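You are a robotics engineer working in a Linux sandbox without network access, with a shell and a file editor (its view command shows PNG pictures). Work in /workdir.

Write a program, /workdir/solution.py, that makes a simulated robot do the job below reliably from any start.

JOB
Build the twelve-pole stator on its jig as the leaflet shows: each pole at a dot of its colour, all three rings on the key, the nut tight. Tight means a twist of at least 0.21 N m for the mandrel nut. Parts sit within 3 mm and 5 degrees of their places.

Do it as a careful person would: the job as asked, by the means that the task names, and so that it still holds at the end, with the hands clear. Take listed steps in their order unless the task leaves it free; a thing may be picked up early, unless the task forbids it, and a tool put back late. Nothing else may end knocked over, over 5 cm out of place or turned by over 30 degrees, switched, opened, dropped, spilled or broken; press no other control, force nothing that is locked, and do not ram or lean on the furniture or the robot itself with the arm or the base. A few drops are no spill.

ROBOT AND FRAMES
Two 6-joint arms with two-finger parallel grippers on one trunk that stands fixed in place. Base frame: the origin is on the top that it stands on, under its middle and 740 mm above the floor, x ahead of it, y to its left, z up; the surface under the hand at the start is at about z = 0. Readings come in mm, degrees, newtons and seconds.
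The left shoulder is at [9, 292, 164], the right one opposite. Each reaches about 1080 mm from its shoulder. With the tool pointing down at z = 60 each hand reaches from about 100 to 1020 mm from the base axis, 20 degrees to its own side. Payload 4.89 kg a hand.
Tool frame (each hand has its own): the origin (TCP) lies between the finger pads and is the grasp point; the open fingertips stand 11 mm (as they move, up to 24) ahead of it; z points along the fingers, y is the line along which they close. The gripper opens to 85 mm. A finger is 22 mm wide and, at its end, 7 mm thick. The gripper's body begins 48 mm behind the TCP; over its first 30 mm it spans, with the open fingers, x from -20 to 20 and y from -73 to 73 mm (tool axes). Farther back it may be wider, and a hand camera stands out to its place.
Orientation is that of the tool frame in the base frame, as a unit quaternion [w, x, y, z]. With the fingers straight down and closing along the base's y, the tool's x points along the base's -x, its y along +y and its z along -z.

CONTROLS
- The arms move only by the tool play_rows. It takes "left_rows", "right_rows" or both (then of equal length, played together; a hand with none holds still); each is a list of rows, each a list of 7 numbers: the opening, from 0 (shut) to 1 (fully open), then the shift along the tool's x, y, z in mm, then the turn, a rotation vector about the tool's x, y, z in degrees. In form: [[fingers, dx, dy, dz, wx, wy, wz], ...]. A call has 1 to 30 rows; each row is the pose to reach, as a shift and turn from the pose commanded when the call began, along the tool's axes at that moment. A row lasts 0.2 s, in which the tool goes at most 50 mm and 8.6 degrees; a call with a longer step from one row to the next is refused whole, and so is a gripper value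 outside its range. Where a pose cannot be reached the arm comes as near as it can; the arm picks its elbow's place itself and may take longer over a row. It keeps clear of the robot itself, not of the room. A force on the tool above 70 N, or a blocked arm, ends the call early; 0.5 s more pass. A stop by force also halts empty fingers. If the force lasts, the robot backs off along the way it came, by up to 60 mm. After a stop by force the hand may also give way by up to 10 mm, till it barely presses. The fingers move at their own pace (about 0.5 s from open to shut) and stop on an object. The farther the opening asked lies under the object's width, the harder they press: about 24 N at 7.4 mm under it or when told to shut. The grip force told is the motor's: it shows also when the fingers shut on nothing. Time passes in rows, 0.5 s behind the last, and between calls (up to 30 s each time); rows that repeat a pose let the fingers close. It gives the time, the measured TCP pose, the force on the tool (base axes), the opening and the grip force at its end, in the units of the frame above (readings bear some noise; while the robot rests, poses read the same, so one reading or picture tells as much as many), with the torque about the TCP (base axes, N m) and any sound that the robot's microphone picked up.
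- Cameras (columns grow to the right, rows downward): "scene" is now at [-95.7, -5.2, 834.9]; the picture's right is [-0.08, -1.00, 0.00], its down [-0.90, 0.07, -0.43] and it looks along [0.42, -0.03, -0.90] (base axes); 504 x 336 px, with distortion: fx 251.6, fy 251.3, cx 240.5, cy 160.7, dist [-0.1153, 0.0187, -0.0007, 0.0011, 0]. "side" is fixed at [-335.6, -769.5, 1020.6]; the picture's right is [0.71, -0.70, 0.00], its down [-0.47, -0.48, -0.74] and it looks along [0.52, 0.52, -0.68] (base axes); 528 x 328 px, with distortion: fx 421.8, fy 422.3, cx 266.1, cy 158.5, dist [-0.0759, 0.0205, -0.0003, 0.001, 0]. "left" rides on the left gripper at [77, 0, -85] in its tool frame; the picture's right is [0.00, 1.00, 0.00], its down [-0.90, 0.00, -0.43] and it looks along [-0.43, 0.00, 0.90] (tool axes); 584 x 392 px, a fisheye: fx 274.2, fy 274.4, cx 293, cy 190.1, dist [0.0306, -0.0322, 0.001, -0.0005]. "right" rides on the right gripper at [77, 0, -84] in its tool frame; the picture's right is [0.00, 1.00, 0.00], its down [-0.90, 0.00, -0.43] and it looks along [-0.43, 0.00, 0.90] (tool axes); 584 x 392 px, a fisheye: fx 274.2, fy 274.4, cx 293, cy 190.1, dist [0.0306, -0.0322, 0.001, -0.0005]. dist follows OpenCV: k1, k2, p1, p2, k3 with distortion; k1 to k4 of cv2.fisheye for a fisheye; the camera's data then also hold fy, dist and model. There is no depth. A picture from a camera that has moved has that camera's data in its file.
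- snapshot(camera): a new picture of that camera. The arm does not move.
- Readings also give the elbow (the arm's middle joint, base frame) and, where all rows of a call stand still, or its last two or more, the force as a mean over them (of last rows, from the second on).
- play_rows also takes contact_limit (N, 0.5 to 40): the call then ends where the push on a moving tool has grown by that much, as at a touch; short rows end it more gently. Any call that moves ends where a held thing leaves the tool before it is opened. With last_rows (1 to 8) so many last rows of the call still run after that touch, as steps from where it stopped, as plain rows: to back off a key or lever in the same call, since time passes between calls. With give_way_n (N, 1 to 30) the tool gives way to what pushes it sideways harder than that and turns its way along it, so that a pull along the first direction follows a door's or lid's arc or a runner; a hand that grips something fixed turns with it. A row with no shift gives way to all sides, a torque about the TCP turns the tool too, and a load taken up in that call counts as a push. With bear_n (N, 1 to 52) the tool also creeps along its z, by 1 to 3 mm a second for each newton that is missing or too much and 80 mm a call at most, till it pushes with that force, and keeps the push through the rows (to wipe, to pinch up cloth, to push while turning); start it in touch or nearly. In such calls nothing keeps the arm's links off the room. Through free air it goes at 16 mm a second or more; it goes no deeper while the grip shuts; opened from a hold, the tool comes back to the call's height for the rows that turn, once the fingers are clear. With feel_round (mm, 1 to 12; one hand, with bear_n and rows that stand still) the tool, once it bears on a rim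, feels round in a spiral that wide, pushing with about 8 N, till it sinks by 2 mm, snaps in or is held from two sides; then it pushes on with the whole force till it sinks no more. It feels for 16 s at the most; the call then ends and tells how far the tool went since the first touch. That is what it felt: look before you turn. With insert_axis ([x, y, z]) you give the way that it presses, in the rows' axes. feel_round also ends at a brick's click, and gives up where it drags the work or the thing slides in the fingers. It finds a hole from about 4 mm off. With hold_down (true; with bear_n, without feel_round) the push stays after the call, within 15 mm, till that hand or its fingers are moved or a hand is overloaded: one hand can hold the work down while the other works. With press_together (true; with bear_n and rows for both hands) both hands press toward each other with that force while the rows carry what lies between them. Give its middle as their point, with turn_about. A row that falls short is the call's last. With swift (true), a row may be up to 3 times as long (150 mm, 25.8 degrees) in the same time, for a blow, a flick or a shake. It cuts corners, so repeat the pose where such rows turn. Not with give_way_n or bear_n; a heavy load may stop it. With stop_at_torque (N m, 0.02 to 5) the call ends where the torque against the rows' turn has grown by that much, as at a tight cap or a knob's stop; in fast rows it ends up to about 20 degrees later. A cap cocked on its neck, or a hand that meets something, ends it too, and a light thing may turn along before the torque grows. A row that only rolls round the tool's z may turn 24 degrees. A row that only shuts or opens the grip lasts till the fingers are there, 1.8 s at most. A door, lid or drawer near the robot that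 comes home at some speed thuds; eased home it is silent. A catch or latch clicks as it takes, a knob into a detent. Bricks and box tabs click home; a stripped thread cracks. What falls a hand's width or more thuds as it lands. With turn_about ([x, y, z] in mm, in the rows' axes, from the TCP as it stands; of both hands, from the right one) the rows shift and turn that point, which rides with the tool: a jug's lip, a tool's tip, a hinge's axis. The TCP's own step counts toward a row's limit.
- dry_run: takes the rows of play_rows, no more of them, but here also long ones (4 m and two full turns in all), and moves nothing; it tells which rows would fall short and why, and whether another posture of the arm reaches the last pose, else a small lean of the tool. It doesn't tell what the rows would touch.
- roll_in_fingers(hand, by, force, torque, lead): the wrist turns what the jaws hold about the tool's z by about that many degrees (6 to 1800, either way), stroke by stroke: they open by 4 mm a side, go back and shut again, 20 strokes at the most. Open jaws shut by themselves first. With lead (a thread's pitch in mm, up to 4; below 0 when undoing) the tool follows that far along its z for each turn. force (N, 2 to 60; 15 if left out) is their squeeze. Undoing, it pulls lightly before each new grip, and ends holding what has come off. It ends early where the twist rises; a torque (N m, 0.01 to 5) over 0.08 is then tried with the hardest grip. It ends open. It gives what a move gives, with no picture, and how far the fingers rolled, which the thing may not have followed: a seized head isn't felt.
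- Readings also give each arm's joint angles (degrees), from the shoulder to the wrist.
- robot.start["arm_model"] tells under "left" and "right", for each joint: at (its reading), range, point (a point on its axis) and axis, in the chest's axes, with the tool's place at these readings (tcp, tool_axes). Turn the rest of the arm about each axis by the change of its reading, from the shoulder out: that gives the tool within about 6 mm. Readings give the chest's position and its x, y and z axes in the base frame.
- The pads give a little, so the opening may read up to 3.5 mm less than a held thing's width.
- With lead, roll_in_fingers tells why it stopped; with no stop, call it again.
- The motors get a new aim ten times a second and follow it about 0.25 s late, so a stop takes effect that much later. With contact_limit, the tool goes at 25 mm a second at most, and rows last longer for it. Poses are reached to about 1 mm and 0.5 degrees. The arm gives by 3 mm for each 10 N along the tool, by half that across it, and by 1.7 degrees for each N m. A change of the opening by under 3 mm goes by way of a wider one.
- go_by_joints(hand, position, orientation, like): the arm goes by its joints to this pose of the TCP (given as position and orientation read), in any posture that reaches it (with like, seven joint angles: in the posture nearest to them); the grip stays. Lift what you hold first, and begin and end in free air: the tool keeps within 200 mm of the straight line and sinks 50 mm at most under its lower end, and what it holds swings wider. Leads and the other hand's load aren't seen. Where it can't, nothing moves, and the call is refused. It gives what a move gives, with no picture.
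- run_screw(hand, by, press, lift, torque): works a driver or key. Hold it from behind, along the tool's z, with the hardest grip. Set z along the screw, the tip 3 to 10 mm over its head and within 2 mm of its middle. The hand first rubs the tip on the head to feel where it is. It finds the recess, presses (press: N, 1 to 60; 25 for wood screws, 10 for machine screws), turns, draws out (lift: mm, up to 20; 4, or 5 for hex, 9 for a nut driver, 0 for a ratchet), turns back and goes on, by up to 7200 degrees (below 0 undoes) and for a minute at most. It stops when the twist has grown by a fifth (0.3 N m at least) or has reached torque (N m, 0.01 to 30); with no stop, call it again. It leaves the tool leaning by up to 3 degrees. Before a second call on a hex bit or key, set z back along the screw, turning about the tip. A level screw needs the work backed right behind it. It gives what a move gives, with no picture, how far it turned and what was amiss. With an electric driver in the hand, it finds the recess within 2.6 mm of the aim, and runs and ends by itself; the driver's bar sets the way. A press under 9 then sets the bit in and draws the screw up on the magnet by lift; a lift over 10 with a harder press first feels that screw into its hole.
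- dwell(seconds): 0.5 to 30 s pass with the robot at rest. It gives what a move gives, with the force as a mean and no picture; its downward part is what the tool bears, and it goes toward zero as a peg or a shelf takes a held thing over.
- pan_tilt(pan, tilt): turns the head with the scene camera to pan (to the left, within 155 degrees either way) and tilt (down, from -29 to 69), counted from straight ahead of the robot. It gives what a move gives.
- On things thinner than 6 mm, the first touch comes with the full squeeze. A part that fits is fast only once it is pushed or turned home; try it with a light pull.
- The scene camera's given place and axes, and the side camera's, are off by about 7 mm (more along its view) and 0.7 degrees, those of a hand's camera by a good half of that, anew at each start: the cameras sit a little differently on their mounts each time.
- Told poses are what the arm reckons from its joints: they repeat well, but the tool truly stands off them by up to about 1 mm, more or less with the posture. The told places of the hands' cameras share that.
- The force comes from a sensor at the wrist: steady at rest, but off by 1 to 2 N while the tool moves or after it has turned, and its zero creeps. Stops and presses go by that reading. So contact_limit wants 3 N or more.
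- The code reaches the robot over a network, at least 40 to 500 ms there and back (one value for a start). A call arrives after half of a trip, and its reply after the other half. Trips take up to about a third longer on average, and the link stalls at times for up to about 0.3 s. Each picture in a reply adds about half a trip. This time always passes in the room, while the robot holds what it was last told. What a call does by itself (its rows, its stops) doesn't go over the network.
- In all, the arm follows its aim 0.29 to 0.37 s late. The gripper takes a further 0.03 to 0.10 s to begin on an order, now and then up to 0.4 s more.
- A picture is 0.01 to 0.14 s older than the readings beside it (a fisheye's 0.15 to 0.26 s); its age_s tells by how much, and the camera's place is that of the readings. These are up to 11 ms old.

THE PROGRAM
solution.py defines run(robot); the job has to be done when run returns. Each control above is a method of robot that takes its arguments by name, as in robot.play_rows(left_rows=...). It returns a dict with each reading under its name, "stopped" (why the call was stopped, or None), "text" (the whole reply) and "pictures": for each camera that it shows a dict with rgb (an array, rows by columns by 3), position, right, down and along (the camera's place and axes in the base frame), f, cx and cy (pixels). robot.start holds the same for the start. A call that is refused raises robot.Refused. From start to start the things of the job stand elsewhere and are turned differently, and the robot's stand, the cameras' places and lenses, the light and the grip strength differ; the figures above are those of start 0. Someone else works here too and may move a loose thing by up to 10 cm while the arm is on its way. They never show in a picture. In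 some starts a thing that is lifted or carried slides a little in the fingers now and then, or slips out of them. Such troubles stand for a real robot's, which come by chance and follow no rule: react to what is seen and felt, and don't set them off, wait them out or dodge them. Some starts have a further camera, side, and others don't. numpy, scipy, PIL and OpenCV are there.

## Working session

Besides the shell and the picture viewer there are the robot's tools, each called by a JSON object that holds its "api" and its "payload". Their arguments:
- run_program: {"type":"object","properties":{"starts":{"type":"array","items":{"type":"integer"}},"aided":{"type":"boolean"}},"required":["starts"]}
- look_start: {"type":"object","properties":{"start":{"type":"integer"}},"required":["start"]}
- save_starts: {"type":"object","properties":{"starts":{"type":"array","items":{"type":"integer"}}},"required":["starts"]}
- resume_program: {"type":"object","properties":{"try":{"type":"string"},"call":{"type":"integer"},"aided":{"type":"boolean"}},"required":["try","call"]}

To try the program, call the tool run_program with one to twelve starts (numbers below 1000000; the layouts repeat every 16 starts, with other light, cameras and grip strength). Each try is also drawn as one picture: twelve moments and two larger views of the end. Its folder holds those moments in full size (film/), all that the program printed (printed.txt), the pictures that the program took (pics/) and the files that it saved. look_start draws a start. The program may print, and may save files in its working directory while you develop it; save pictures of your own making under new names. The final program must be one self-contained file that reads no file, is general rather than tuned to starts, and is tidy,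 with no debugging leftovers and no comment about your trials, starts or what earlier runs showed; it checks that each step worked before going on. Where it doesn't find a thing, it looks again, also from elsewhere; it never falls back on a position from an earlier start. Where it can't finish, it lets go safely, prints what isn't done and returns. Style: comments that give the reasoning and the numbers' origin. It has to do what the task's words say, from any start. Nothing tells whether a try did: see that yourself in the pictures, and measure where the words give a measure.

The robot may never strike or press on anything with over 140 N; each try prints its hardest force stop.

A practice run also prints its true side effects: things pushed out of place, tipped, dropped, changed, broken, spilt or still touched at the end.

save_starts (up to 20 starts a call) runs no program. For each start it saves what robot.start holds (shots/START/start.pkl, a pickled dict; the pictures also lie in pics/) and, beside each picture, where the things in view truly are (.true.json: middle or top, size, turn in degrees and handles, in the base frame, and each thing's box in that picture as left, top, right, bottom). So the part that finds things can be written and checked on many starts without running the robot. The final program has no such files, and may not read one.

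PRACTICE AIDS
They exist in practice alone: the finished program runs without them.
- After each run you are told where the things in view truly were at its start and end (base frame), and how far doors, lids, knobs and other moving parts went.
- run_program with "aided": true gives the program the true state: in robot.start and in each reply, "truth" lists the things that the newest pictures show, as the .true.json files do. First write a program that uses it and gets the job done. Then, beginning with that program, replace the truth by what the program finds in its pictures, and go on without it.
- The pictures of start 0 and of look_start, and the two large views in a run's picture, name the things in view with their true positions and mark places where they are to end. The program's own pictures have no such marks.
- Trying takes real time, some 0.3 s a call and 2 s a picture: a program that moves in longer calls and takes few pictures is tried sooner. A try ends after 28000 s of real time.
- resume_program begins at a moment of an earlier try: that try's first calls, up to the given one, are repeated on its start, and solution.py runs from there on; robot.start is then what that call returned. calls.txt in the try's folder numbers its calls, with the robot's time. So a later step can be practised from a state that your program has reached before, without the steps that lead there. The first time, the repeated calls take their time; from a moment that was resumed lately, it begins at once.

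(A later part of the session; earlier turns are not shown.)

```bash
cd /workdir && sed -n 965,1430p solution.py
```

```text
class Impasse(Exception):
    """The job can't go on."""


def block(low, high, pose=np.eye(4), rounding=0.0):
    """An obstacle: a box between two corners in the pose's frame, grown by a rounding."""
    low, high = np.array(low, float), np.array(high, float)
    return inverse(pose @ shift(*(low + high) / 2)), (high - low) / 2, rounding


def rod(start, end, radius):
    along = unit(np.subtract(end, start))
    across = unit(np.cross(along, [0.31, 0.57, 0.76]))
    return block((0, 0, 0), (0, 0, length(np.subtract(end, start))),
                 frame(across, np.cross(along, across), along, start), radius)


def gaps(balls, obstacles):
    """The gap of each obstacle to each ball (a row of x, y, z and radius)."""
    poses, halves, roundings = map(np.array, zip(*obstacles))
    beyond = np.abs(balls[:, :3] @ poses[:, :3, :3].swapaxes(1, 2) + poses[:, None, :3, 3]) - halves[:, None]
    return np.linalg.norm(np.maximum(beyond, 0), axis=2) + np.minimum(beyond.max(2), 0) - roundings[:, None] - balls[:, 3]


def clearance(balls, obstacles):
    return gaps(balls, obstacles).min()


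def drum(radius, low, high, pose):
    """An upright cylinder, as a star of boxes."""
    half = 0.27 * radius
    return [block((-radius, -half, low), (radius, half, high), pose @ turn(z=angle)) for angle in range(0, 180, 30)]


def bench_block(top):
    return block((-2000, -2000, -100), (2000, 2000, top))


# The head's mast with its bracket and foot, as triangulated.
MAST = [rod((0, 0, 105), (-200, 0, 800), 18), block((-110, -25, 85), (74, 25, 108)),
        rod((0, 0, -50), (0, 0, 48), 49), block((-240, -70, 770), (-60, 70, 920))]


def walls(jig):
    """The jig is bolted to the bench, 615 mm from the wall on the left and 500 mm from the one behind."""
    place = shift(*jig[:2, 3])
    return [block((-2000, 612, -100), (2000, 900, 2000), place), block((497, -2000, -100), (800, 2000, 2000), place)]


def leaflet_block(foot):
    half = LEAFLET_WIDTH / 2 + 10
    return block((0, -half, 0), (140, half, LEAFLET_HEIGHT), foot @ turn(y=LEAFLET_LEAN))


# ---------------------------------------------------------------- the arms

DOWN = turn(y=180)      # the fingers point down, the camera is on the robot's side
FULL_OPENING = 85.0
ROW_SHIFT, ROW_TURN = 45.0, 8.0  # a little under a row's limits
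TRAVEL_HEIGHT = 160.0   # of the TCP: a held pole clears the mandrel by 20 mm
CARRY_HEIGHT = 125.0    # a held pole clears the others by 20 mm, and would not fall far
OPEN_BENCH = np.array([300.0, 1.0])

# The ways up from the bench, plainest first: to what height, how far toward the open bench, how far
# away from the arm's own foot, and how late it bends. An early bend gets out from under something.
RISES = [(CARRY_HEIGHT, 0, 0, 2), (TRAVEL_HEIGHT, 0, 0, 2), (TRAVEL_HEIGHT, 70, 0, 2), (280, 0, 0, 2), (280, 70, 0, 2),
         (TRAVEL_HEIGHT, 70, 0, 1), (TRAVEL_HEIGHT, 50, 60, 1), (TRAVEL_HEIGHT, 160, 0, 2), (380, 160, 0, 2),
         (TRAVEL_HEIGHT, 70, 0, 0.5), (220, 70, 90, 0.5), (220, 0, 110, 0.5)]


def finger_points(opening):
    """Points all over the fingers and their links, in the tool frame."""
    boxes = gripper_boxes(opening)[:-1]
    shares = np.array(list(itertools.product(np.linspace(0, 1, 4), repeat=3)))
    return (boxes[:, :1] + shares * (boxes[:, 1:] - boxes[:, :1])).reshape(-1, 3)


def hand_balls(tool, opening):
    """Balls that stand for fingers, palm, wrist and camera."""
    rest = np.array([[0, 0, -90, 42], [0, 0, -120, 42], [0, 0, -160, 44], [0, 0, -200, 46], [0, 0, -228, 46],
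                     [0, 0, -255, 48], [80, 0, -98, 26], [48, 0, -115, 24]])
    balls = np.vstack([at_height(finger_points(opening), 0), rest])
    return np.column_stack([carry(tool, balls[:, :3]), balls[:, 3]])


def underside(balls):
    return (balls[:, 2] - balls[:, 3]).min()


def in_steps(start, end, pace=ROW_SHIFT):
    """The straight way from one pose to another, at pace mm a row."""
    line = difference(start, end)
    count = int(max(length(line[:3]) / pace, length(line[3:]) / ROW_TURN)) + 1
    return [start @ nudge(line * (i + 1) / count) for i in range(count)]


class Arm:
    """One arm: its geometry, its moves and its camera."""

    def __init__(self, robot, hand):
        self.robot, self.hand = robot, hand
        model = robot.start["arm_model"][hand]
        chest = frame(*robot.start["chest axes"], robot.start["chest position"])
        self.used = np.any(model["axis"], axis=1)  # of the seven joints told, six exist
        self.rest_points = carry(chest, model["point"])[self.used]
        self.rest_axes = np.array([unit(axis) for axis in np.array(model["axis"])[self.used] @ chest[:3, :3].T])
        self.rest_joints = np.array(model["at"])[self.used]
        self.rest_tool = chest @ frame(*model["tool_axes"], model["tcp"])
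        self.limits = np.array(model["range"])[self.used] + [4, -4]
        self.limits[2] = 15, 156  # short of straight, and of the forearm meeting the arm's foot
        self.limits[4] = 20, 160  # short of the wrist's axes lining up
        self.base = self.rest_points[0]
        self.mount, self.jig, self.parked_at = NOMINAL_MOUNT, None, None
        self.read(robot.start)
        self.aim, self.asked_opening, self.way_back = self.pose, FULL_OPENING, [self.joints]

    # Geometry

    def bearing(self, point):
        return np.degrees(np.arctan2(point[1] - self.base[1], point[0] - self.base[0]))

    def chain(self, joints):
        """The tool's pose, and each joint's point and axis."""
        moved, points, axes = np.eye(4), [], []
        for point, axis, angle in zip(self.rest_points, self.rest_axes, joints - self.rest_joints):
            points.append(carry(moved, point))
            axes.append(moved[:3, :3] @ axis)
            swing = turn(*axis * angle)
            swing[:3, 3] = point - swing[:3, :3] @ point
            moved = moved @ swing
        return moved @ self.rest_tool, np.array(points), np.array(axes)

    def solve(self, pose, near=None, slack=0.0):
        """Joint angles for a pose, with the elbow up or close to given ones; None if out of reach.
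        A joint at its limit may fall short by the slack."""
        if near is None:
            wrist = carry(pose, [0, 0, -242]) - self.base
            # The wrist sits 134 mm to the inner side of the arm's plane.
            swing = np.arctan2(wrist[1], wrist[0]) * self.rest_axes[0, 2] - np.arcsin(min(1, 134 / length(wrist[:2])))
            joints = np.array([np.degrees(swing), 10.0, 110.0, 120.0, 90.0, 0.0])
            now = self.chain(joints)[0]
            twist = inverse(now) @ pose
            joints[5] = np.degrees(np.arctan2(twist[1, 0] - twist[0, 1], twist[0, 0] + twist[1, 1]))
            joints[5] *= np.sign(self.rest_axes[5] @ self.rest_tool[:3, 2])
        else:
            joints = np.array(near, float)
        for _ in range(20):
            now, points, axes = self.chain(joints)
            error = np.concatenate([pose[:3, 3] - now[:3, 3], rotation_vector(pose @ inverse(now))])
            if length(error) < 0.05:
                joints[5] = wrap(joints[5]) if near is None else joints[5]
                allowed = joints.clip(*self.limits.T)
                return allowed if np.abs(allowed - joints).max() <= slack else None
            jacobian = np.vstack([np.radians(np.cross(axes, now[:3, 3] - points)).T, axes.T])
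            step = np.linalg.solve(jacobian.T @ jacobian + 1e-3 * np.eye(6), jacobian.T @ error)
            joints += step * min(1.0, 30 / np.abs(step).max())
        return None

    def links(self, joints):
        """The tool's pose and the links as (start, end, radius), from the foot outward."""
        tool, (base, shoulder, elbow, wrist1, wrist2, wrist3), _ = self.chain(joints)
        inward = unit(shoulder - base)
        return tool, [(base * [1, 1, 0], base * [1, 1, 0.1], 76), (base * [1, 1, 0], base * [1, 1, 1.1], 62),
                      (base, shoulder + 20 * inward, 64), (shoulder, elbow + 131 * inward, 56),
                      (elbow, elbow + 150 * inward, 63), (elbow, wrist1, 46),
                      (wrist1 - 15 * inward, wrist2, 46), (wrist2 + 15 * unit(wrist2 - wrist3), wrist3, 46)]

    def body(self, joints):
        """The whole arm as obstacles for the other one."""
        tool, links = self.links(joints)
        return [rod(*link) for link in links] + [block((-45, -75, -300), (105, 75, 25), tool)]

    def room(self, joints, opening, obstacles):
        """The least gap of the arm to the obstacles, to itself and, but for the hand, to the work."""
        tool, links = self.links(joints)
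        hand = hand_balls(tool, opening)
        if self.asked_opening == 0:  # a ball round whatever is held
            hand = np.vstack([hand, [*carry(tool, [0, 0, 24]), 34]])
        rest = np.vstack([at_height(np.linspace(start, end, 2 + int(length(end - start) / 50)), radius)
                          for start, end, radius in links[2:-1]])  # the hand's balls include the last link
        work = [bench_block(47)]  # up to the top of a pole on a tray
        work += [] if self.jig is None else [rod(self.jig[:3, 3], carry(self.jig, [0, 0, 45]), 55)]
        return min(clearance(np.vstack([hand, rest]), obstacles), clearance(rest, work),
                   clearance(hand, [rod(*link) for link in links[:6]]))

    def swing_through(self, postures):
        """Joint angles, a row apart, along straight lines in joint space."""
        path = [postures[0]]
        for start, end in zip(postures, postures[1:]):
            if np.abs(start - end).max() > 0.05:
                probes = self.poses(np.linspace(start, end, 7))
                rows = 6 * np.max([np.divide(apart(a, b), (ROW_SHIFT, ROW_TURN)) for a, b in zip(probes, probes[1:])])
                path += list(np.linspace(start, end, int(rows) + 2)[1:])
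        return path

    def poses(self, postures):
        return [self.chain(joints)[0] for joints in postures]

    def may_stay_low(self, crossing):
        """Whether a held part passes over the loose ones, and beside the mandrel unless it is bound for it."""
        poses = np.array(self.poses(np.vstack([np.linspace(a, b, 6) for a, b in zip(crossing, crossing[1:] or crossing)])))
        off_axis = np.linalg.norm((poses @ shift(z=24) - self.jig)[:, :2, 3], axis=1)
        return poses[:, 2, 3].min() > CARRY_HEIGHT - 5 and off_axis.min() > min(50, off_axis[0], off_axis[-1]) - 1

    def route(self, goal, opening, obstacles):
        """The joint angles along a free path to a posture, or None. It rises, crosses and
        comes down, by a wider way where the short one is blocked."""
        ends = self.joints, goal
        needed = min(12.0, *(self.room(joints, opening, obstacles) - 1 for joints in ends))
        lowest = min(TRAVEL_HEIGHT, *(pose[2, 3] for pose in self.poses(ends))) - 8

        def free_path(*postures, needed=needed):
            path = [] if any(joints is None for joints in postures) else self.swing_through(postures)
            free = (self.chain(joints)[0][2, 3] > lowest and self.room(joints, opening, obstacles) > needed for joints in path)
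            return path if all(free) else []

        def way_up(joints, height, inward, outward, lateness):
            pose = self.chain(joints)[0]
            aside = inward * unit(OPEN_BENCH - pose[:2, 3]) + outward * unit(pose[:2, 3] - self.base[:2])
            up = max(0.0, height - pose[2, 3])
            return free_path(joints, *(self.solve(shift(*aside * share ** lateness, up * share) @ pose, joints, 20)
                                       for share in (0.15, 0.35, 0.6, 1.0)))

        @functools.lru_cache(None)
        def rise(end, number):
            path = []
            if number < len(RISES):
                path = way_up(ends[end], *RISES[number])
            elif apart(self.pose, self.chain(self.way_back[0])[0])[0] < 60:  # out of a tight place, as it came in
                path = free_path(self.joints, *self.way_back, needed=min(needed, 0.0))
            return path if end or len(path) < 2 or self.can_follow(self.poses(path[1:])) else []

        own_side = self.solve(shift(330, 0.3 * self.base[1], 280) @ DOWN)
        own_side[5] = (self.joints[5] + goal[5]) / 2
        lowest_rise = int(self.asked_opening > 0)  # an empty hand has no need to stay low
        ways = itertools.product(range(lowest_rise, len(RISES) + 1), range(lowest_rise, len(RISES)), (0, 2))
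        for first, last, detour in sorted(ways, key=lambda way: (sum(way), way[2])):
            if rise(1, last) and rise(0, first):
                crossing = free_path(rise(0, first)[-1], *[own_side] * bool(detour), rise(1, last)[-1])
                if crossing and (first and last or self.may_stay_low(crossing)):
                    return rise(0, first)[1:] + crossing[1:-1] + rise(1, last)[::-1]
        return None

    # Moves

    def read(self, reply):
        w, x, y, z = reply[self.hand + "_orientation"]
        self.pose = shift(*reply[self.hand + "_position"])
        self.pose[:3, :3] = Rotation.from_quat([x, y, z, w]).as_matrix()
        self.joints = np.array(reply[self.hand + "_joint angles"])[self.used]
        self.opening = float(np.clip(reply[self.hand + "_width"], 0, FULL_OPENING))
        self.force = np.array(reply.get(self.hand + "_mean force", reply[self.hand + "_wrist_force"]))
        self.reply = reply

    def rows(self, poses):
        return {self.hand + "_rows": [[self.asked_opening / FULL_OPENING, *difference(self.aim, pose).tolist()]
                                      for pose in poses]}

    def follow(self, poses, **options):
        """Plays a row for each pose. Returns True if a touch that was asked for ended it.

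        Rows count from the pose last commanded, which the robot doesn't tell, so it is kept here.
        """
        for first in range(0, len(poses), 20):  # 20 rows turn by less than half a turn
            part = poses[first:first + 20]
            self.read(self.robot.play_rows(**self.rows(part), **options))
            self.parked_at = None
            stopped = self.reply["stopped"]
            if stopped and "as was asked" in stopped:
                # The command now lies on the line that was played, as far along as the tool got.
                line = difference(self.aim, part[-1])
                share = difference(self.aim, self.pose)[:3] @ line[:3] / max(line[:3] @ line[:3], 1e-6)
                self.aim = self.aim @ nudge(line * np.clip(share, 0, 1))
                return True
            if stopped or "out of reach" in self.reply["text"] or apart(self.pose, part[-1])[0] > 15:
                self.aim = self.pose
                raise Setback((stopped or f"the {self.hand} arm fell short").split(";")[0])
            self.aim = part[-1]
        return False

    def can_follow(self, poses, by_any_way=False):
        """Asks the robot, which keeps a wider berth of itself than the model here does."""
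        answer = self.robot.dry_run(**self.rows(poses))["text"]
        return "fall short" not in answer or by_any_way and "another posture" in answer

    def confirm(self, poses, by_any_way=False):
        if not self.can_follow(poses, by_any_way):
            raise Unreachable(f"the {self.hand} arm would meet the robot")

    def renew_aim(self):
        """The commanded pose drifts from the one kept here, by a little at each stop. A move by joints sets it anew."""
        x, y, z, w = Rotation.from_matrix(self.aim[:3, :3]).as_quat().tolist()
        try:
            self.read(self.robot.go_by_joints(hand=self.hand, position=self.aim[:3, 3].tolist(), orientation=[w, x, y, z],
                                              like=self.reply[self.hand + "_joint angles"]))
        except self.robot.Refused as refusal:
            raise Unreachable(str(refusal)) from None

    def move(self, pose, pace=ROW_SHIFT, rest=0, **options):
        """Goes straight to a pose, and stays for some rows."""
        return self.follow(in_steps(self.aim, pose, pace) + [pose] * rest, **options)

    def set_opening(self, opening, rest=3):
        self.asked_opening = float(np.clip(opening, 0, FULL_OPENING))
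        self.follow([self.aim] * rest)

    def roll(self, by, lead, torque):
        """Turns a nut between the fingers, and leaves them open. Returns whether the torque was reached."""
        self.read(self.robot.roll_in_fingers(hand=self.hand, by=by, lead=lead, torque=torque))
        self.aim, self.asked_opening = self.pose, self.opening
        return "rose to the torque asked for" in self.reply["text"]

    def look(self, obstacles=()):
        picture = self.robot.snapshot(camera=self.hand)["pictures"][self.hand]
        # The picture tells the tool's turn with one digit more than the readings do.
        tool = frame(picture["right"], picture["down"], picture["along"], picture["position"]) @ inverse(NOMINAL_MOUNT)
        tool[:3, 3] = self.pose[:3, 3]
        fingers = [block(*box, tool) for box in gripper_boxes(self.opening)[:-1]]
        return View(picture, tool @ self.mount, self.hand, tool, [*fingers, *obstacles])


def looking_at(point, distance, yaw, lean, above_middle=0.0):
    """The tool pose whose camera has the point at that distance, so many degrees above the
    picture's middle. The camera looks straight down at a lean of 25.5 degrees."""
    pose = turn(z=yaw) @ DOWN @ turn(y=lean)
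    return shift(*point - carry(pose @ NOMINAL_MOUNT @ turn(x=above_middle), [0, 0, distance])) @ pose


# ---------------------------------------------------------------- the two arms together

# An idle arm stands upright, with its hand 690 mm up and so above the other arm. Only
# its shoulder is then in the way, and that is swung to one of these angles.
PARKING_SWINGS = (10.0, 35.0, 60.0, 75.0, -12.0)


def parked(swing):
    return np.array([swing, 0.0, 32.0, 32.0, 90.0, 0.0])


class Cell:
    """Moves one arm at a time, with the other one out of its way."""

    def __init__(self, robot):
        self.robot = robot
        self.arms = [Arm(robot, "left"), Arm(robot, "right")]
        self.leaflet = find_leaflet(self.fixed_view(robot.start["pictures"]["scene"]))
        self.fixtures = MAST + [leaflet_block(self.leaflet)]
        self.jig = None

    @staticmethod
    def fixed_view(picture):
        return View(picture, frame(picture["right"], picture["down"], picture["along"], picture["position"]))

    def other(self, arm):
        return self.arms[arm is self.arms[0]]

    def feet(self, radius):
        return [rod(arm.base * [1, 1, 0], arm.base, radius) for arm in self.arms]

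    def obstacles(self, arm, swing=None):
        other = self.other(arm)
        return self.fixtures + other.body(other.joints if swing is None else parked(swing))

    def reach(self, arm, poses, opening):
        """How an arm can take some poses in a row: the room that it has there (up to
        20 mm), its first posture and the other arm's swing. None if it can't."""
        postures = []
        for pose in poses:
            postures.append(arm.solve(pose, postures[-1] if postures else None))
            if postures[-1] is None:
                return None
        best = None
        for swing in sorted(PARKING_SWINGS, key=lambda swing: swing != self.other(arm).parked_at):
            obstacles = self.obstacles(arm, swing)
            room = min(20.0, *(arm.room(joints, opening, obstacles) for joints in postures))
            if room > (best[0] + 0.5 if best else 2.0):
                best = room, postures[0], swing
            if room >= min(20.0, *(arm.room(joints, opening, self.fixtures) for joints in postures)):
                break
        return best

    def travel(self, arm, joints, pose=None, then=()):
        postures = arm.route(joints, max(arm.opening, arm.asked_opening), self.obstacles(arm))
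        if postures is None:
            raise Unreachable(f"no free way for the {arm.hand} arm")
        path = arm.poses(postures)
        heights = np.array([step[2, 3] for step in path])
        path += [path[-1] if pose is None else pose] * 2  # at rest, so that a picture taken next is not one from the way
        path = [step for start, end in zip([arm.aim] + path, path) for step in in_steps(start, end)]
        for first in range(0, len(path), 20):
            arm.confirm(path[first:first + 20] + list(then if first + 20 >= len(path) else ()))
            arm.follow(path[first:first + 20])
        arm.way_back = postures[np.flatnonzero(heights > heights.max() - 15)[-1]:][::-1]

    def park(self, arm, swing):
        if arm.parked_at != swing:
            self.travel(arm, parked(swing))
            arm.parked_at = swing

    def go(self, arm, pose, then=()):
        """Brings an arm to a pose, such that the poses which follow can be taken too."""
        way = self.reach(arm, [pose, *then], arm.asked_opening or arm.opening)
        if way is None:
            raise Unreachable(f"the {arm.hand} arm can't reach {np.round(pose[:3, 3])}")
        _, joints, swing = way
        if self.other(arm).parked_at != swing:
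            try:
                self.park(self.other(arm), swing)
            except Unreachable:
                self.park(arm, PARKING_SWINGS[0])
                self.park(self.other(arm), swing)
        if then:
            arm.confirm([min(then, key=lambda pose: pose[2, 3])], by_any_way=True)
        self.travel(arm, joints, pose, then)
        if then or apart(arm.aim, arm.pose)[0] > 3:
            arm.renew_aim()

    def view_from(self, arm, poses):
        """A picture from the first of the poses that the arm gets to with room to spare."""
        for pose in poses:
            if self.jig is not None and clearance(hand_balls(pose, arm.asked_opening), drum(30, 0, 95, self.jig)) < 10:
                continue  # too near the finished stack's top
            way = self.reach(arm, [pose], arm.asked_opening)
            if way and way[0] >= 15:
                try:
                    self.go(arm, pose)
                    return arm.look(self.obstacles(arm))
                except Unreachable:
                    continue
        return None

    def calibrate(self, arm):
        """Finds the jig and this hand's camera mount. Returns the views taken."""
        arm.asked_opening = FULL_OPENING
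        for y in (0, 150, -150, 0):
            overview = self.view_from(arm, [looking_at(np.array([300, y, 0]), 380, 0, 15)])
            jig = overview and find_jig(overview)
            if jig is None:
                continue
            if self.jig is None:
                self.fixtures += walls(jig)
            self.jig = jig
            # Views from all round tell the mount's shift from the jig's; different leans tell its height.
            middle, views = carry(jig, [0, 0, PLATE_TOP]), [overview]
            for yaw, distance, lean, above in ((90, 230, 0, 5), (10, 210, 20, 8), (-50, 280, -18, 0),
                                               (-100, 215, 0, 18), (-180, 235, 0, 0)):
                yaws = (yaw + np.array([0, 15, -15, 35, -35, -60, 100])) * np.sign(arm.base[1])
                view = self.view_from(arm, [looking_at(middle, distance, angle, lean, above) for angle in yaws])
                views += [view] if view else []
            mount, jig, misfit = calibrate(views, jig)
            jig = face_the_key(views, jig) if misfit < 0.5 else None
            if jig is not None:
                arm.mount, arm.jig, self.jig = mount, jig, jig
                return views
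        raise Setback("the jig was not found")


# ---------------------------------------------------------------- grips

def all_round(step, x=0.0, start=0):
    return [shift(x) @ turn(z=angle) for angle in range(start, 360, step)]


# Where the pads can press on a part. A hold has frames in which the pads close along y
```

```bash
cd /workdir && cat dev/src/h_grips.py dev/src/i_bench.py
```

```text
# ---------------------------------------------------------------- grips

def all_round(step, x=0.0, start=0):
    return [shift(x) @ turn(z=angle) for angle in range(start, 360, step)]


# Where the pads can press on a part. A hold has frames in which the pads close along y
# and touch along z; then the width, the lowest and highest z of the contact, and the z
# that the pads must stay above. Only a part's first hold leaves room for building it in.
HOLDS = {
    "hub": [(all_round(30), 58.0, 5, 20, 1)],                                        # on the teeth
    "flange": [(all_round(15), 33.8, 9, 16.7, 7), (all_round(15), 56.8, 0, 3.5, -9)],  # on the boss, on the rim
    "star ring": [(all_round(15), 54.0, 1.8, 8.4, 1.5)],                             # above the tabs
    "terminal ring": [(all_round(15), 57.0, 1.5, 8, 1)],
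    "nut": [(all_round(15), 29.6, 12, 22.5, 4)],                                     # on the head
    **dict.fromkeys(POLE_COLOURS, [
        (all_round(180, start=90), 20.6, 32.4, 41.4, 29),                            # on the flanges, above the steel
        (all_round(180, -1.2, 90), 30.0, 9, 27, 2),                                  # on dovetail and shoe
        (all_round(180, 9.5), 25.0, 7.5, 27.5, 2),                                   # on the shoe's edges
        (all_round(180, 8.0), 22.6, 30, 41, 29),                                     # on the outer flange's edges
        (all_round(180, -6.0), 21.0, 10, 34, 2),                                     # on the coil's sides
        ([shift(z=20.7) @ turn(x=angle) for angle in (90, -90)], 41.4, -7, 7, -30)])}  # on top and bottom
STEEPEST = 61.0  # the hand's lean from upright at which its body nears the bench
HOVER = 42.0     # the open fingers wait this far back from their grip, above any part
SHUT = 4.0       # the opening of empty fingers that push


def slant(tool):
    return 180.0 - tilt(tool)


def way_in(tool):
    return [tool @ shift(z=-back) for back in (HOVER, HOVER / 2, 0)]


def has_free_way(tool, opening, obstacles):
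    """Whether the hand, from the knuckles back, stays well clear on its way to a grip and away."""
    balls = hand_balls(np.eye(4), opening)
    balls = balls[balls[:, 2] < -18]
    swept = np.vstack([np.column_stack([carry(pose, balls[:, :3]), balls[:, 3]]) for pose in way_in(tool)])
    return clearance(swept, obstacles) > 8


class Grip:
    """A way to hold a part. pose is the tool's in the part's frame."""

    def __init__(self, part, pose, rank, width, opening):
        self.pose, self.width, self.opening = pose, width, opening
        # A pole must go deep into its slot before it is let go, and the nut is turned about the tool's axis.
        steepest = 16 if part.shape is POLE or part.name == "flange" else 1 if part.name == "nut" else 31
        self.fit_to_build = rank == 0 and slant(pose) < steepest and abs(carry(inverse(pose), [0, 0, part.shape.height])[0]) < 6
        # The attitude in which the part can be set down: as upright as the hand, which must
        # not come under it, allows. If there is none, then as it lay. A ring that is stood on
        # its edge falls upright from a tilt of 72 degrees; from more, it rolls away.
        self.resting, most = attitude_of(part.pose), 72 if part.shape.height < 19 else 180
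        axis = unit(np.cross([0, 0, 1], pose[:3, 2]) + 1e-6 * pose[:3, 1])
        for lean in range(55, 25, -5) if abs(pose[2, 1]) < 0.5 else ():
            attitude = turn(*axis * max(0.0, slant(pose) - lean))
            bench = carry(attitude, part.shape.corners)[:, 2].min()
            if tilt(attitude) < most and underside(hand_balls(attitude @ pose, opening)) > bench - 1:
                self.resting = attitude
                break


class Clutter:
    """Where views show sharp edges round a part: low things without a model, such as a tray's rim."""
    HEIGHT, REACH = 13.0, 90

    def __init__(self, part, views):
        self.corner = part.middle[:2] - self.REACH
        grid = level_grid(self.corner, self.corner + 2 * self.REACH, 1.0, 9.0)
        edges = np.full(grid.shape[:2], np.inf, np.float32)
        for view in views:
            shade = np.log(view.sample(grid)[0].mean(-1).clip(0) + 15)
            sharp = np.abs(cv2.GaussianBlur(shade, (0, 0), 1) - cv2.GaussianBlur(shade, (0, 0), 2))
            outline = np.zeros(grid.shape[:2], np.uint8)
            eye, corners = view.camera[:3, 3], carry(part.pose, part.shape.corners)
            cast = eye + (corners - eye) * (9.0 - eye[2]) / (corners[:, 2:] - eye[2])
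            cv2.fillConvexPoly(outline, cv2.convexHull((cast[:, :2] - self.corner)[:, ::-1].astype(np.int32)), 1)
            clear = ~grow(outline | ~view.shows(grid), 3)
            edges = np.where(clear, np.minimum(edges, ndimage.maximum_filter(sharp * clear, 7)), edges)
        self.edges = np.clip(np.where(np.isfinite(edges), edges, 0) / 0.03 - 0.5, 0, 1)

    def under(self, points):
        low = points[points[:, 2] < self.HEIGHT]
        return ndimage.map_coordinates(self.edges, (low[:, :2] - self.corner).T, order=0).max(initial=0.0)


def pad_placings(part):
    """Tool poses on each hold, from all sides and as deep as the bench allows,
    with the hold's rank and width and the length of the contact."""
    bench = max(carry(part.pose, part.shape.corners)[:, 2].min(), 0) + 1.0
    for rank, (frames, width, low, high, lowest) in enumerate(HOLDS[part.name]):
        line, tip = np.linspace([0, 0, low], [0, 0, high], 21), fingertip(width)
        corners = np.array(list(itertools.product((-11, 11), (-width / 2 - 9, width / 2 + 9), [tip])))
        for hold, lean in itertools.product(frames, range(-180, 180, 15)):
            attitude = DOWN @ turn(y=lean)
            steepness = np.cos(np.radians(slant(part.pose @ hold @ attitude)))
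            for aside in (0, -7, 7, -9, 9) if steepness > np.cos(np.radians(STEEPEST)) else ():
                pose = shift(*line.mean(0)) @ attitude @ shift(aside, 0, max((high - low) / 2, 3.0) - tip)
                too_deep = [0.0, (bench - carry(part.pose @ hold @ pose, corners)[:, 2].min()) / steepness]
                if abs(lean) < 80:
                    too_deep.append((lowest - carry(pose, corners)[:, 2].min()) / np.cos(np.radians(lean)))
                pose = pose @ shift(z=-max(too_deep))
                on_pad = carry(inverse(pose), line)
                contact = (high - low) * np.mean((np.abs(on_pad[:, 0]) < 11) & (on_pad[:, 2] < tip + 0.1))
                # From the side or from below, a pole's steel or the flange's rim would be in the way.
                if contact > 3.0 and (abs(lean) < 80 or lowest < 5):
                    yield hold @ pose, rank, width, contact - abs(aside) / 7


def grips(part, obstacles, clutter=None):
    """The grips on a part that leave the hand clear of the obstacles, best first."""
    near = [obstacle for obstacle in obstacles if clearance(at_height(part.middle[None], 0), [obstacle]) < 300]
    near.append(bench_block(-8))
    found = []
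    for pose, rank, width, contact in pad_placings(part):
        tool = part.pose @ pose
        for spare in (11.0, 6.0):
            balls = hand_balls(tool, width + spare)
            gap = clearance(balls, near)
            if gap > 4:
                break
        grip = Grip(part, pose, rank, width, width + spare)
        cost = ((slant(tool) / 40) ** 2 + (slant(grip.resting @ pose) / 40) ** 2 + slant(pose) / 60
                + tilt(grip.resting) / 6 + 12 / contact + 6 / np.clip(gap, 0.1, 8) + 6 / spare
                + 4 * (not grip.fit_to_build) + (3 * clutter.under(balls) if clutter else 0))
        found += [(cost, grip)] if gap > 1.5 and underside(balls[balls[:, 3] > 0]) > 5 else []
    return [grip for _, grip in sorted(found, key=lambda entry: entry[0])]


def touches(point, obstacles):
    """Tool poses that set the shut fingertips on a point from above, the most upright first."""
    for lean, yaw in itertools.product((0, -15, 15, -30, 30, -45, -55), range(0, 360, 15)):
        tool = shift(*point) @ turn(z=yaw) @ DOWN @ turn(y=lean) @ shift(11 * np.sign(lean), 0, -fingertip(SHUT))
        if clearance(np.vstack([hand_balls(pose, SHUT) for pose in way_in(shift(z=-4) @ tool)]), obstacles) > 0:
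            yield tool


# ---------------------------------------------------------------- the loose parts

TOUCH = 6.0       # N; well above the force sensor's error
CREEP = 1.5       # mm a row: the arm's lag then adds some 8 N to a touch


class Bench:
    """Knows where the loose parts are, picks them up and sets them down."""

    def __init__(self, cell):
        self.cell, self.parts, self.built, self.views = cell, [], [], []
        self.held = None        # arm, part and grip
        self.lost_at = None     # where the part in work was last, if it isn't known where it is now
        self.dropped = set()    # names of parts that may lie anyhow
        self.mishaps = []       # places where a step failed
        self.failed_grips = []  # tool poses at which a grip failed
        self.taken_spots = []   # places that looked free, but where something has been put since

    def blocks(self, but=None):
        """The jig and the parts as obstacles."""
        jig = self.cell.jig
        return (drum(PLATE_RADIUS, 0, PLATE_TOP, jig) + drum(22.6, 0, 18, jig) + drum(12, 0, KEY_TOP, jig)
                + drum(5, 0, STUD_TOP, jig)
                + [box for part in self.parts + self.built if part is not but for box in part.blocks()])

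    def may_hold_a_part(self, point):
        """Whether a point lies on the open bench. The next job's kit begins 440 mm to the right of the jig."""
        taken = self.cell.fixtures + self.cell.feet(70) + drum(PLATE_RADIUS - 3, 0, 30, self.cell.jig)
        return clearance(np.array([[*point[:2], 15, 0]]), taken) > 3 and point[1] > self.cell.jig[1, 3] - 470

    def room_round(self, points):
        obstacles = self.cell.fixtures + self.cell.feet(120) + self.blocks()  # 120: with the berth that the robot keeps
        return gaps(at_height(points, 0), obstacles).min(0)

    def is_over_jig(self, point):
        return length((point - self.cell.jig[:3, 3])[:2]) < PLATE_RADIUS + 5

    def doubts(self, part):
        return sum(length(place - part.middle) < 15 for place in self.mishaps)

    def missing(self, name):
        """How many parts of a name aren't known for sure. Below zero, one was taken for what it isn't."""
        known = [part for part in self.parts if part.certain and not self.doubts(part)] + self.built
        return len(STEPS[name]) - sum(part.name == name for part in known)

    def may_have_rolled(self, name):
        return name in self.dropped and name not in POLE_COLOURS and self.missing(name) > 0

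    def lose(self, part):
        """Strikes a part off the list; it will be looked for anew."""
        self.parts = [other for other in self.parts if other is not part]
        self.lost_at = part.middle
        self.mishaps.append(part.middle)

    # Looking

    def overview(self, arm, point, turned_by=0):
        """A view of some 400 mm of the bench round a point."""
        arm.asked_opening = FULL_OPENING
        outward = arm.bearing(point) + turned_by
        return self.cell.view_from(arm, [looking_at(point * [1, 1, 0], distance, outward + yaw, lean, 12)
                                         for distance in (330, 400) for lean in (10, 0, -10) for yaw in (0, 40, -40)])

    def survey(self, arm, turned_by=0):
        """Each arm looks at the far bench on its own side, and at the near bench round the other arm."""
        side = np.sign(arm.base[1])
        for x, y in ((430, 60), (420, 320), (250, 200), (90, -120), (150, -330)):
            view = self.overview(arm, np.array([x, y * side, 0.0]), turned_by)
            self.views += [view] if view else []

    def note(self, found):
        self.parts = found + [old for old in self.parts if all(length(old.middle - new.middle) > 20 for new in found)]

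    def take_stock(self, views, low=(-100, -520), high=(660, 540)):
        self.note(find_parts(views, low, high, self.may_hold_a_part))

    def arms_for(self, point):
        """The arm that reaches a point more easily comes first; neither reaches near its own foot."""
        return sorted(self.cell.arms, key=lambda arm: abs(length((point - arm.base)[:2]) - 500))

    def comb(self, name, views, centre, reach, top):
        """Looks for one part in any attitude and on top of anything, up to a height."""
        others = [part for part in self.parts if part.shape is POLE or part.certain and self.missing(part.name) >= 0]
        solids = [box for part in others + self.built for box in part.blocks()]
        solids += drum(PLATE_RADIUS, 0, PLATE_TOP, self.cell.jig) + self.cell.fixtures
        solids = [box for box in solids + [bench_block(0)] if clearance(at_height(centre[None], 0), [box]) < 1.5 * reach]
        middles = layers(centre, reach, 1.6, np.arange(6, top, 4))
        for row in middles:
            row[gaps(at_height(row, 0), solids).min(0) < 3] = middles[-1, -1]
        for view in views:  # its built twins would draw the search to themselves
            view.screens = [*view.screens, *(box for part in self.built if part.name == name for box in part.blocks())]
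        fits = [part for part in fit_anyhow(name, middles, views, 10)
                if part.convincing and clearance(at_height(part.middle[None], 0), solids) > 1]
        # A ring that seems to stand on its edge is more likely a tray's rim.
        return [part for part in fits if part.certain or name == "nut" or not 45 < tilt(part.pose) < 135]

    def note_best(self, fits):
        self.note(sorted(fits, key=lambda part: self.doubts(part) / 4 - part.merit)[:1])

    def search_round(self, name, point):
        """Looks for a lost part as far round a point as it may have been moved or have rolled."""
        arm, jig = self.arms_for(point)[0], self.cell.jig[:3, 3]
        views = list(filter(None, (self.overview(arm, point, angle) for angle in (35, -35))))
        if views:
            self.take_stock(views, point[:2] - 140, point[:2] + 140)
        if self.missing(name) > 0 and length((point - jig)[:2]) < PLATE_RADIUS + 100:
            poses = (looking_at(jig + [0, 0, 30], 240, arm.bearing(jig) + yaw, -2, 10) for yaw in (-90, 0, 90))
            round_jig = list(filter(None, (self.cell.view_from(arm, [pose]) for pose in poses)))
            if round_jig:
                self.note_best(self.comb(name, round_jig, jig, PLATE_RADIUS + 12, STUD_TOP + 16))
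        if views and self.may_have_rolled(name):
            self.note_best(self.comb(name, views, point * [1, 1, 0], 140, 32))

    def search_everywhere(self, name, turned_by):
        self.views = []
        for arm in self.cell.arms:
            self.survey(arm, turned_by)
        self.take_stock(self.views)
        if self.may_have_rolled(name):
            tiles = [(best_views(self.views, centre, 3), centre)
                     for centre in level_grid((-20, -440), (720, 540), 160, 0).reshape(-1, 3)]
            fits = [part for views, centre in tiles if len(views) > 1 for part in self.comb(name, views, centre, 85, 32)]
            self.note_best(part for part in fits if part.merit > 0.45 and self.may_hold_a_part(part.middle))

    def find(self, name):
        """A part of that name; the whole bench is searched again if none is known."""
        if self.lost_at is not None:
            self.search_round(name, self.lost_at)
            self.lost_at = None
        for turned_by in (45, -45, None):
            for part in self.parts:  # a pole of doubtful colour may be the missing one; it will show once it stands
                if part.washed_out and name in POLE_COLOURS and self.missing(name) > 0:
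                    part.name = name
            parts = [part for part in self.parts if part.name == name and (part.certain or turned_by != 45)]
            if parts:  # one that lies on the jig is in the way of the others
                return max(parts, key=lambda part: part.merit - self.doubts(part) + 3 * self.is_over_jig(part.middle))
            if turned_by is not None:
                self.search_everywhere(name, turned_by)
        raise Impasse(f"the {name} part is nowhere in sight")

    def close_view(self, arm, part, views):
        """A close view from another side than those so far. The part is kept out of the hand's shadow."""
        arm.asked_opening, point = FULL_OPENING, part.middle
        screens = self.cell.obstacles(arm) + self.blocks(but=part)

        def is_useful(pose):
            eye = carry(pose, NOMINAL_MOUNT[:3, 3])
            sight = np.column_stack([np.linspace(point, eye, 12), np.linspace(22, 0, 12)])[3:]
            return (clearance(sight, screens) > 0
                    and all(unit(eye - point) @ unit(view.camera[:3, 3] - point) < 0.94 for view in views))  # 20 degrees

        poses = (looking_at(point, distance, arm.bearing(point) + yaw, lean, 10)
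                 for distances, leans in (((160, 210, 280), (-6, -20)), ((160, 210, 280), (10, 25)), ((350,), (10, -6, -20)))
                 for distance in distances for lean in leans for yaw in (45, -45, 0, 90, -90, 135, -135))
        return self.cell.view_from(arm, filter(is_useful, poses))

    def inspect(self, arm, part):
        """Locates a part closely with one hand's camera. Returns the views."""
        views = []
        for _ in range(4):
            view = self.close_view(arm, part, views)
            if view is None:
                break
            views.append(view)
            if len(views) < 2:
                continue
            found = locate(part.name, part.middle, 12, views, part.shape is POLE or part.name in self.dropped)
            if not found.convincing or not all(found.shows_in(view) for view in views):
                self.lose(part)
                raise Setback("it is not where it was")
            found = found.refitted(views)
            if part.name in (*POLE_COLOURS, "nut") or tilt(found.pose) > 45 or find_keyway(found, views):
                part.pose = found.pose
                return views
        raise Unreachable("it can't be seen well enough")

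    # Handling

    def plans(self, part, arms, seats, clutter=None):
        """Arms and grips with which a part can be picked up, and then built in or else set down."""
        def failures(grip):
            """How often it has failed here to close along the same line; the very same grip counts double."""
            steps = [inverse(part.pose @ grip.pose) @ tool for tool in self.failed_grips]
            return sum(1 + (length(step[:3, 3]) < 5 and tilt(step) < 10)
                       for step in steps if abs(step[1, 1]) > 0.9 and length(step[:3, 3]) < 35)

        others = self.blocks(but=part)
        for grip in sorted(grips(part, self.cell.fixtures + others, clutter), key=failures):
            tool = part.pose @ grip.pose
            for arm in arms if slant(tool) < 20 or has_free_way(tool, grip.opening, others) else ():
                if self.cell.reach(arm, way_in(tool), grip.opening):
                    goals = [arm.jig @ seat @ grip.pose for seat in seats]
                    if not grip.fit_to_build or any(self.cell.reach(arm, [shift(z=75) @ goal, goal], grip.width) for goal in goals):
                        yield arm, grip

    def pick_up(self, part, seats):
        first = next(self.plans(part, self.arms_for(part.middle), seats), None)
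        arm = first[0] if first else self.arms_for(part.middle)[0]
        seen_by = []
        for arm in (arm, self.cell.other(arm)):
            try:
                views = self.inspect(arm, part)
            except Unreachable:
                continue
            seen_by.append(arm)
            if self.doubts(part) % 4 == 3 and tilt(part.pose) > 45:  # it lies against something that has no model
                break
            for _, grip in itertools.islice(self.plans(part, [arm], seats, Clutter(part, views)), 200):
                way, arm.asked_opening = way_in(part.pose @ grip.pose), grip.opening
                try:
                    self.cell.go(arm, way[0], [*way[1:], shift(z=7) @ way[-1], shift(z=4) @ way[0]])
                except Unreachable:
                    continue
                return self.grasp(arm, part, grip, views)
        self.lose(part)
        if part.certain:
            self.draw_out(part, seen_by)
        raise Setback("there is no good grip on it")

    def draw_out(self, part, arms):
        """Presses lightly on a part that is too close to something for a grip, and slides it into the open."""
        steps = at_height(circle(30.0), 0)
        steps = steps[part.middle[0] + steps[:, 0] > min(20, part.middle[0])]  # not toward the bench's near edge
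        step = shift(*steps[self.room_round(part.middle + steps + [0, 0, 25]).argmax()])
        top = np.append(part.middle[:2] + step[:2, 3] / 4, carry(part.pose, part.shape.corners)[:, 2].max())
        for tool, arm in itertools.product(touches(top, self.cell.fixtures + self.blocks()), arms):
            arm.asked_opening = SHUT
            hover, above, below = way_in(tool)[0], shift(z=6) @ tool, shift(z=-10) @ tool
            try:
                self.cell.go(arm, hover, [above, below, step @ tool, step @ hover])
            except Unreachable:
                continue
            self.dropped.add(part.name)
            if not arm.move(above, pace=4, contact_limit=TOUCH) and arm.move(below, pace=CREEP, contact_limit=TOUCH):
                arm.move(shift(z=-3.5) @ arm.aim)  # the arm's give makes that a push of some 8 N
                arm.move(step @ arm.aim, pace=3, contact_limit=20)
            arm.move(arm.aim @ shift(z=-HOVER), pace=10)
            return

    def grasp(self, arm, part, grip, views):
        view = arm.look(self.cell.obstacles(arm))
        found = part.refitted(views + [view])
        self.lose(part)  # the step counts as failed until the part is felt between the fingers
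        if not found.shows_in(view) or length(found.middle - part.middle) > 2.5:
            raise Setback("it has moved")
        part.pose = found.pose
        tool = part.pose @ grip.pose
        self.failed_grips.append(tool)
        if (arm.move(tool @ shift(z=-HOVER / 2), pace=5, contact_limit=TOUCH)
                or arm.move(tool, pace=2.5, rest=2, contact_limit=TOUCH)):
            log('  met', difference(arm.pose, tool)[:3], grip.width, round(slant(tool)))
            arm.move(tool @ shift(z=-HOVER), pace=10)
            raise Setback("a finger met something")
        arm.set_opening(0)
        if abs(arm.opening - grip.width) > (3.0 if grip.fit_to_build else 5.0):
            arm.set_opening(grip.opening)
            arm.move(tool @ shift(z=-HOVER), pace=10)
            raise Setback("the fingers missed it")
        # The pads centre and square the part between them; along them it stays where it was.
        missed = difference(tool, arm.pose)
        grip.pose, grip.width = grip.pose @ shift(missed[0], 0, missed[2]), arm.opening
        self.held, self.lost_at = (arm, part, grip), None
        del self.mishaps[-1], self.failed_grips[-1]
        self.lift_gently()
        arm.move(shift(z=4) @ tool @ shift(z=4 - HOVER), pace=15)

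    def lift_gently(self):
        """Lifts what is held a little, but lets go if it doesn't come along."""
        arm = self.held[0]
        arm.move(shift(z=7) @ arm.aim, pace=4)  # on something fixed, the arm gives by that much at 23 N
        log('  lift', arm.force)
        if arm.force[2] < -12:  # the heaviest part weighs 3.5 N
            self.give_up_grip()
            arm.move(arm.aim @ shift(z=-HOVER), pace=10)
            raise Setback("it doesn't come loose")

    def has_slipped(self):
        arm, _, grip = self.held
        return abs(arm.opening - grip.width) > 4.0

    def feel_held(self):
        if self.has_slipped():
            raise Setback("it has slipped from the fingers")

    def see_held(self, view):
        """Makes sure that the part has not slid or turned between the pads. One view tells too
        little of where it has gone to build it in like that, but enough to set it down."""
        self.feel_held()
        _, part, grip = self.held
        expected = view.tool @ inverse(grip.pose)
        fits = [Part(part.name, view.tool @ shift(x, 0, z) @ inverse(grip.pose), [view], (4, 0.3, 4, 0.5, 2, 0.5),
                     stages=(1.5, 1.0), axes=grip.pose) for x, z in ((0, 0), (0, 4), (0, 9), (5, 4), (-4, 2))]
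        found = max(fits, key=lambda fitted: fitted.score * fitted.edges)
        middle = carry(expected, part.shape.middle)
        slide = length(np.cross(found.middle - middle, unit(middle - view.camera[:3, 3])))
        log('  held', round(slide,1), (view.tool[:3,:3].T@(found.middle-middle)).round(1), round(apart(found.pose, expected)[1],1), np.array([found.score, found.edges]), trh(self, view))
        if slide > 1.5 or apart(found.pose, expected)[1] > 4 or found.edges < 0.35:
            grip.pose = inverse(found.pose) @ view.tool
            raise Setback("it has slid in the fingers")

    def free_spots(self, near):
        """Plain places on the bench with room all round; near and roomy ones first, those of mishaps last."""
        spots = level_grid((140, -380), (480, 380), 20, 0).reshape(-1, 3)
        rooms = self.room_round(spots + [0, 0, 10]).clip(max=110)
        costs = np.linalg.norm(spots - near, axis=1) - 4 * rooms
        costs += 300 * sum(np.linalg.norm((spots - place)[:, :2], axis=1) < 55 for place in self.mishaps)
        for point in spots[rooms > 55][np.argsort(costs[rooms > 55])]:
            area = point + level_grid((-36, -36), (36, 36), 1.5, 0)
            for view in best_views(self.views, point, 1):
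                shade = cv2.GaussianBlur(np.log(view.sample(area)[0].mean(-1).clip(0) + 15), (0, 0), 1)
                if view.shows(area).all() and np.abs(shade - cv2.GaussianBlur(shade, (0, 0), 2)).max() < 0.04:
                    yield point

    def release(self, spare):
        arm, part, grip = self.held
        part.pose = arm.pose @ inverse(grip.pose)
        self.held, self.lost_at = None, part.middle
        arm.set_opening(grip.width + spare)

    def give_up_grip(self):
        self.dropped.add(self.held[1].name)
        self.release(4.0)

    def ways_down(self):
        """For each free spot, the tool's poses above it, on it and away from it. Those with room to spare come first."""
        arm, part, grip = self.held
        obstacles = self.blocks() + [bench_block(-10)]
        first_yaw = 120 if tilt(grip.resting) > 20 else 0  # one that can't be righted yet is turned, for other grips
        for room, point in ((room, point) for room in (8, 2) for point in self.free_spots(arm.pose[:3, 3])):
            for yaw in range(first_yaw, first_yaw + 360, 30):
                attitude = turn(z=heading(arm.pose) - heading(grip.resting @ grip.pose) + yaw) @ grip.resting
                pose = shift(*point[:2], resting_height(part.shape, attitude)) @ attitude @ shift(*-part.shape.middle)
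                tool = pose @ grip.pose
                way = [shift(z=60) @ tool, tool, shift(z=5) @ tool @ shift(z=-HOVER)]
                reach = self.cell.reach(arm, way, grip.opening)
                if (reach and reach[0] >= room and has_free_way(tool, grip.opening, obstacles)
                        and all(length(point - taken) > 60 for taken in self.taken_spots)):
                    yield point, way

    def set_down(self):
        """Stands the held part on a free spot, as upright as the grip allows."""
        arm, part, _ = self.held
        for point, (above, tool, away) in itertools.islice(self.ways_down(), 150):
            try:
                self.cell.go(arm, above, [tool, away])
            except Unreachable:
                continue
            self.feel_held()
            if arm.move(shift(z=20) @ tool, pace=5, contact_limit=TOUCH):
                self.taken_spots.append(point)
                arm.move(above)
                continue
            arm.move(shift(z=-3) @ tool, pace=CREEP, contact_limit=3)
            self.release(11)
            self.note([part])
            self.lost_at = None
            arm.move(shift(z=5) @ arm.aim @ shift(z=-HOVER), pace=12)
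            return
        raise Impasse("there is no place to set a part down")

    def free_hand(self):
        """Sets down what a hand holds, or notes where it was lost."""
        if not self.held:
            return
        arm, part, grip = self.held
        arm.set_opening(0)
        if self.has_slipped() or tilt(grip.resting) > 20:
            self.dropped.add(part.name)
        if arm.opening < 1.0:
            self.held, self.lost_at = None, arm.pose[:3, 3]
            return
        grip.width = arm.opening
        if self.is_over_jig(arm.pose[:3, 3]):  # the fingers may have shut on the jig
            self.lift_gently()
        self.set_down()
```

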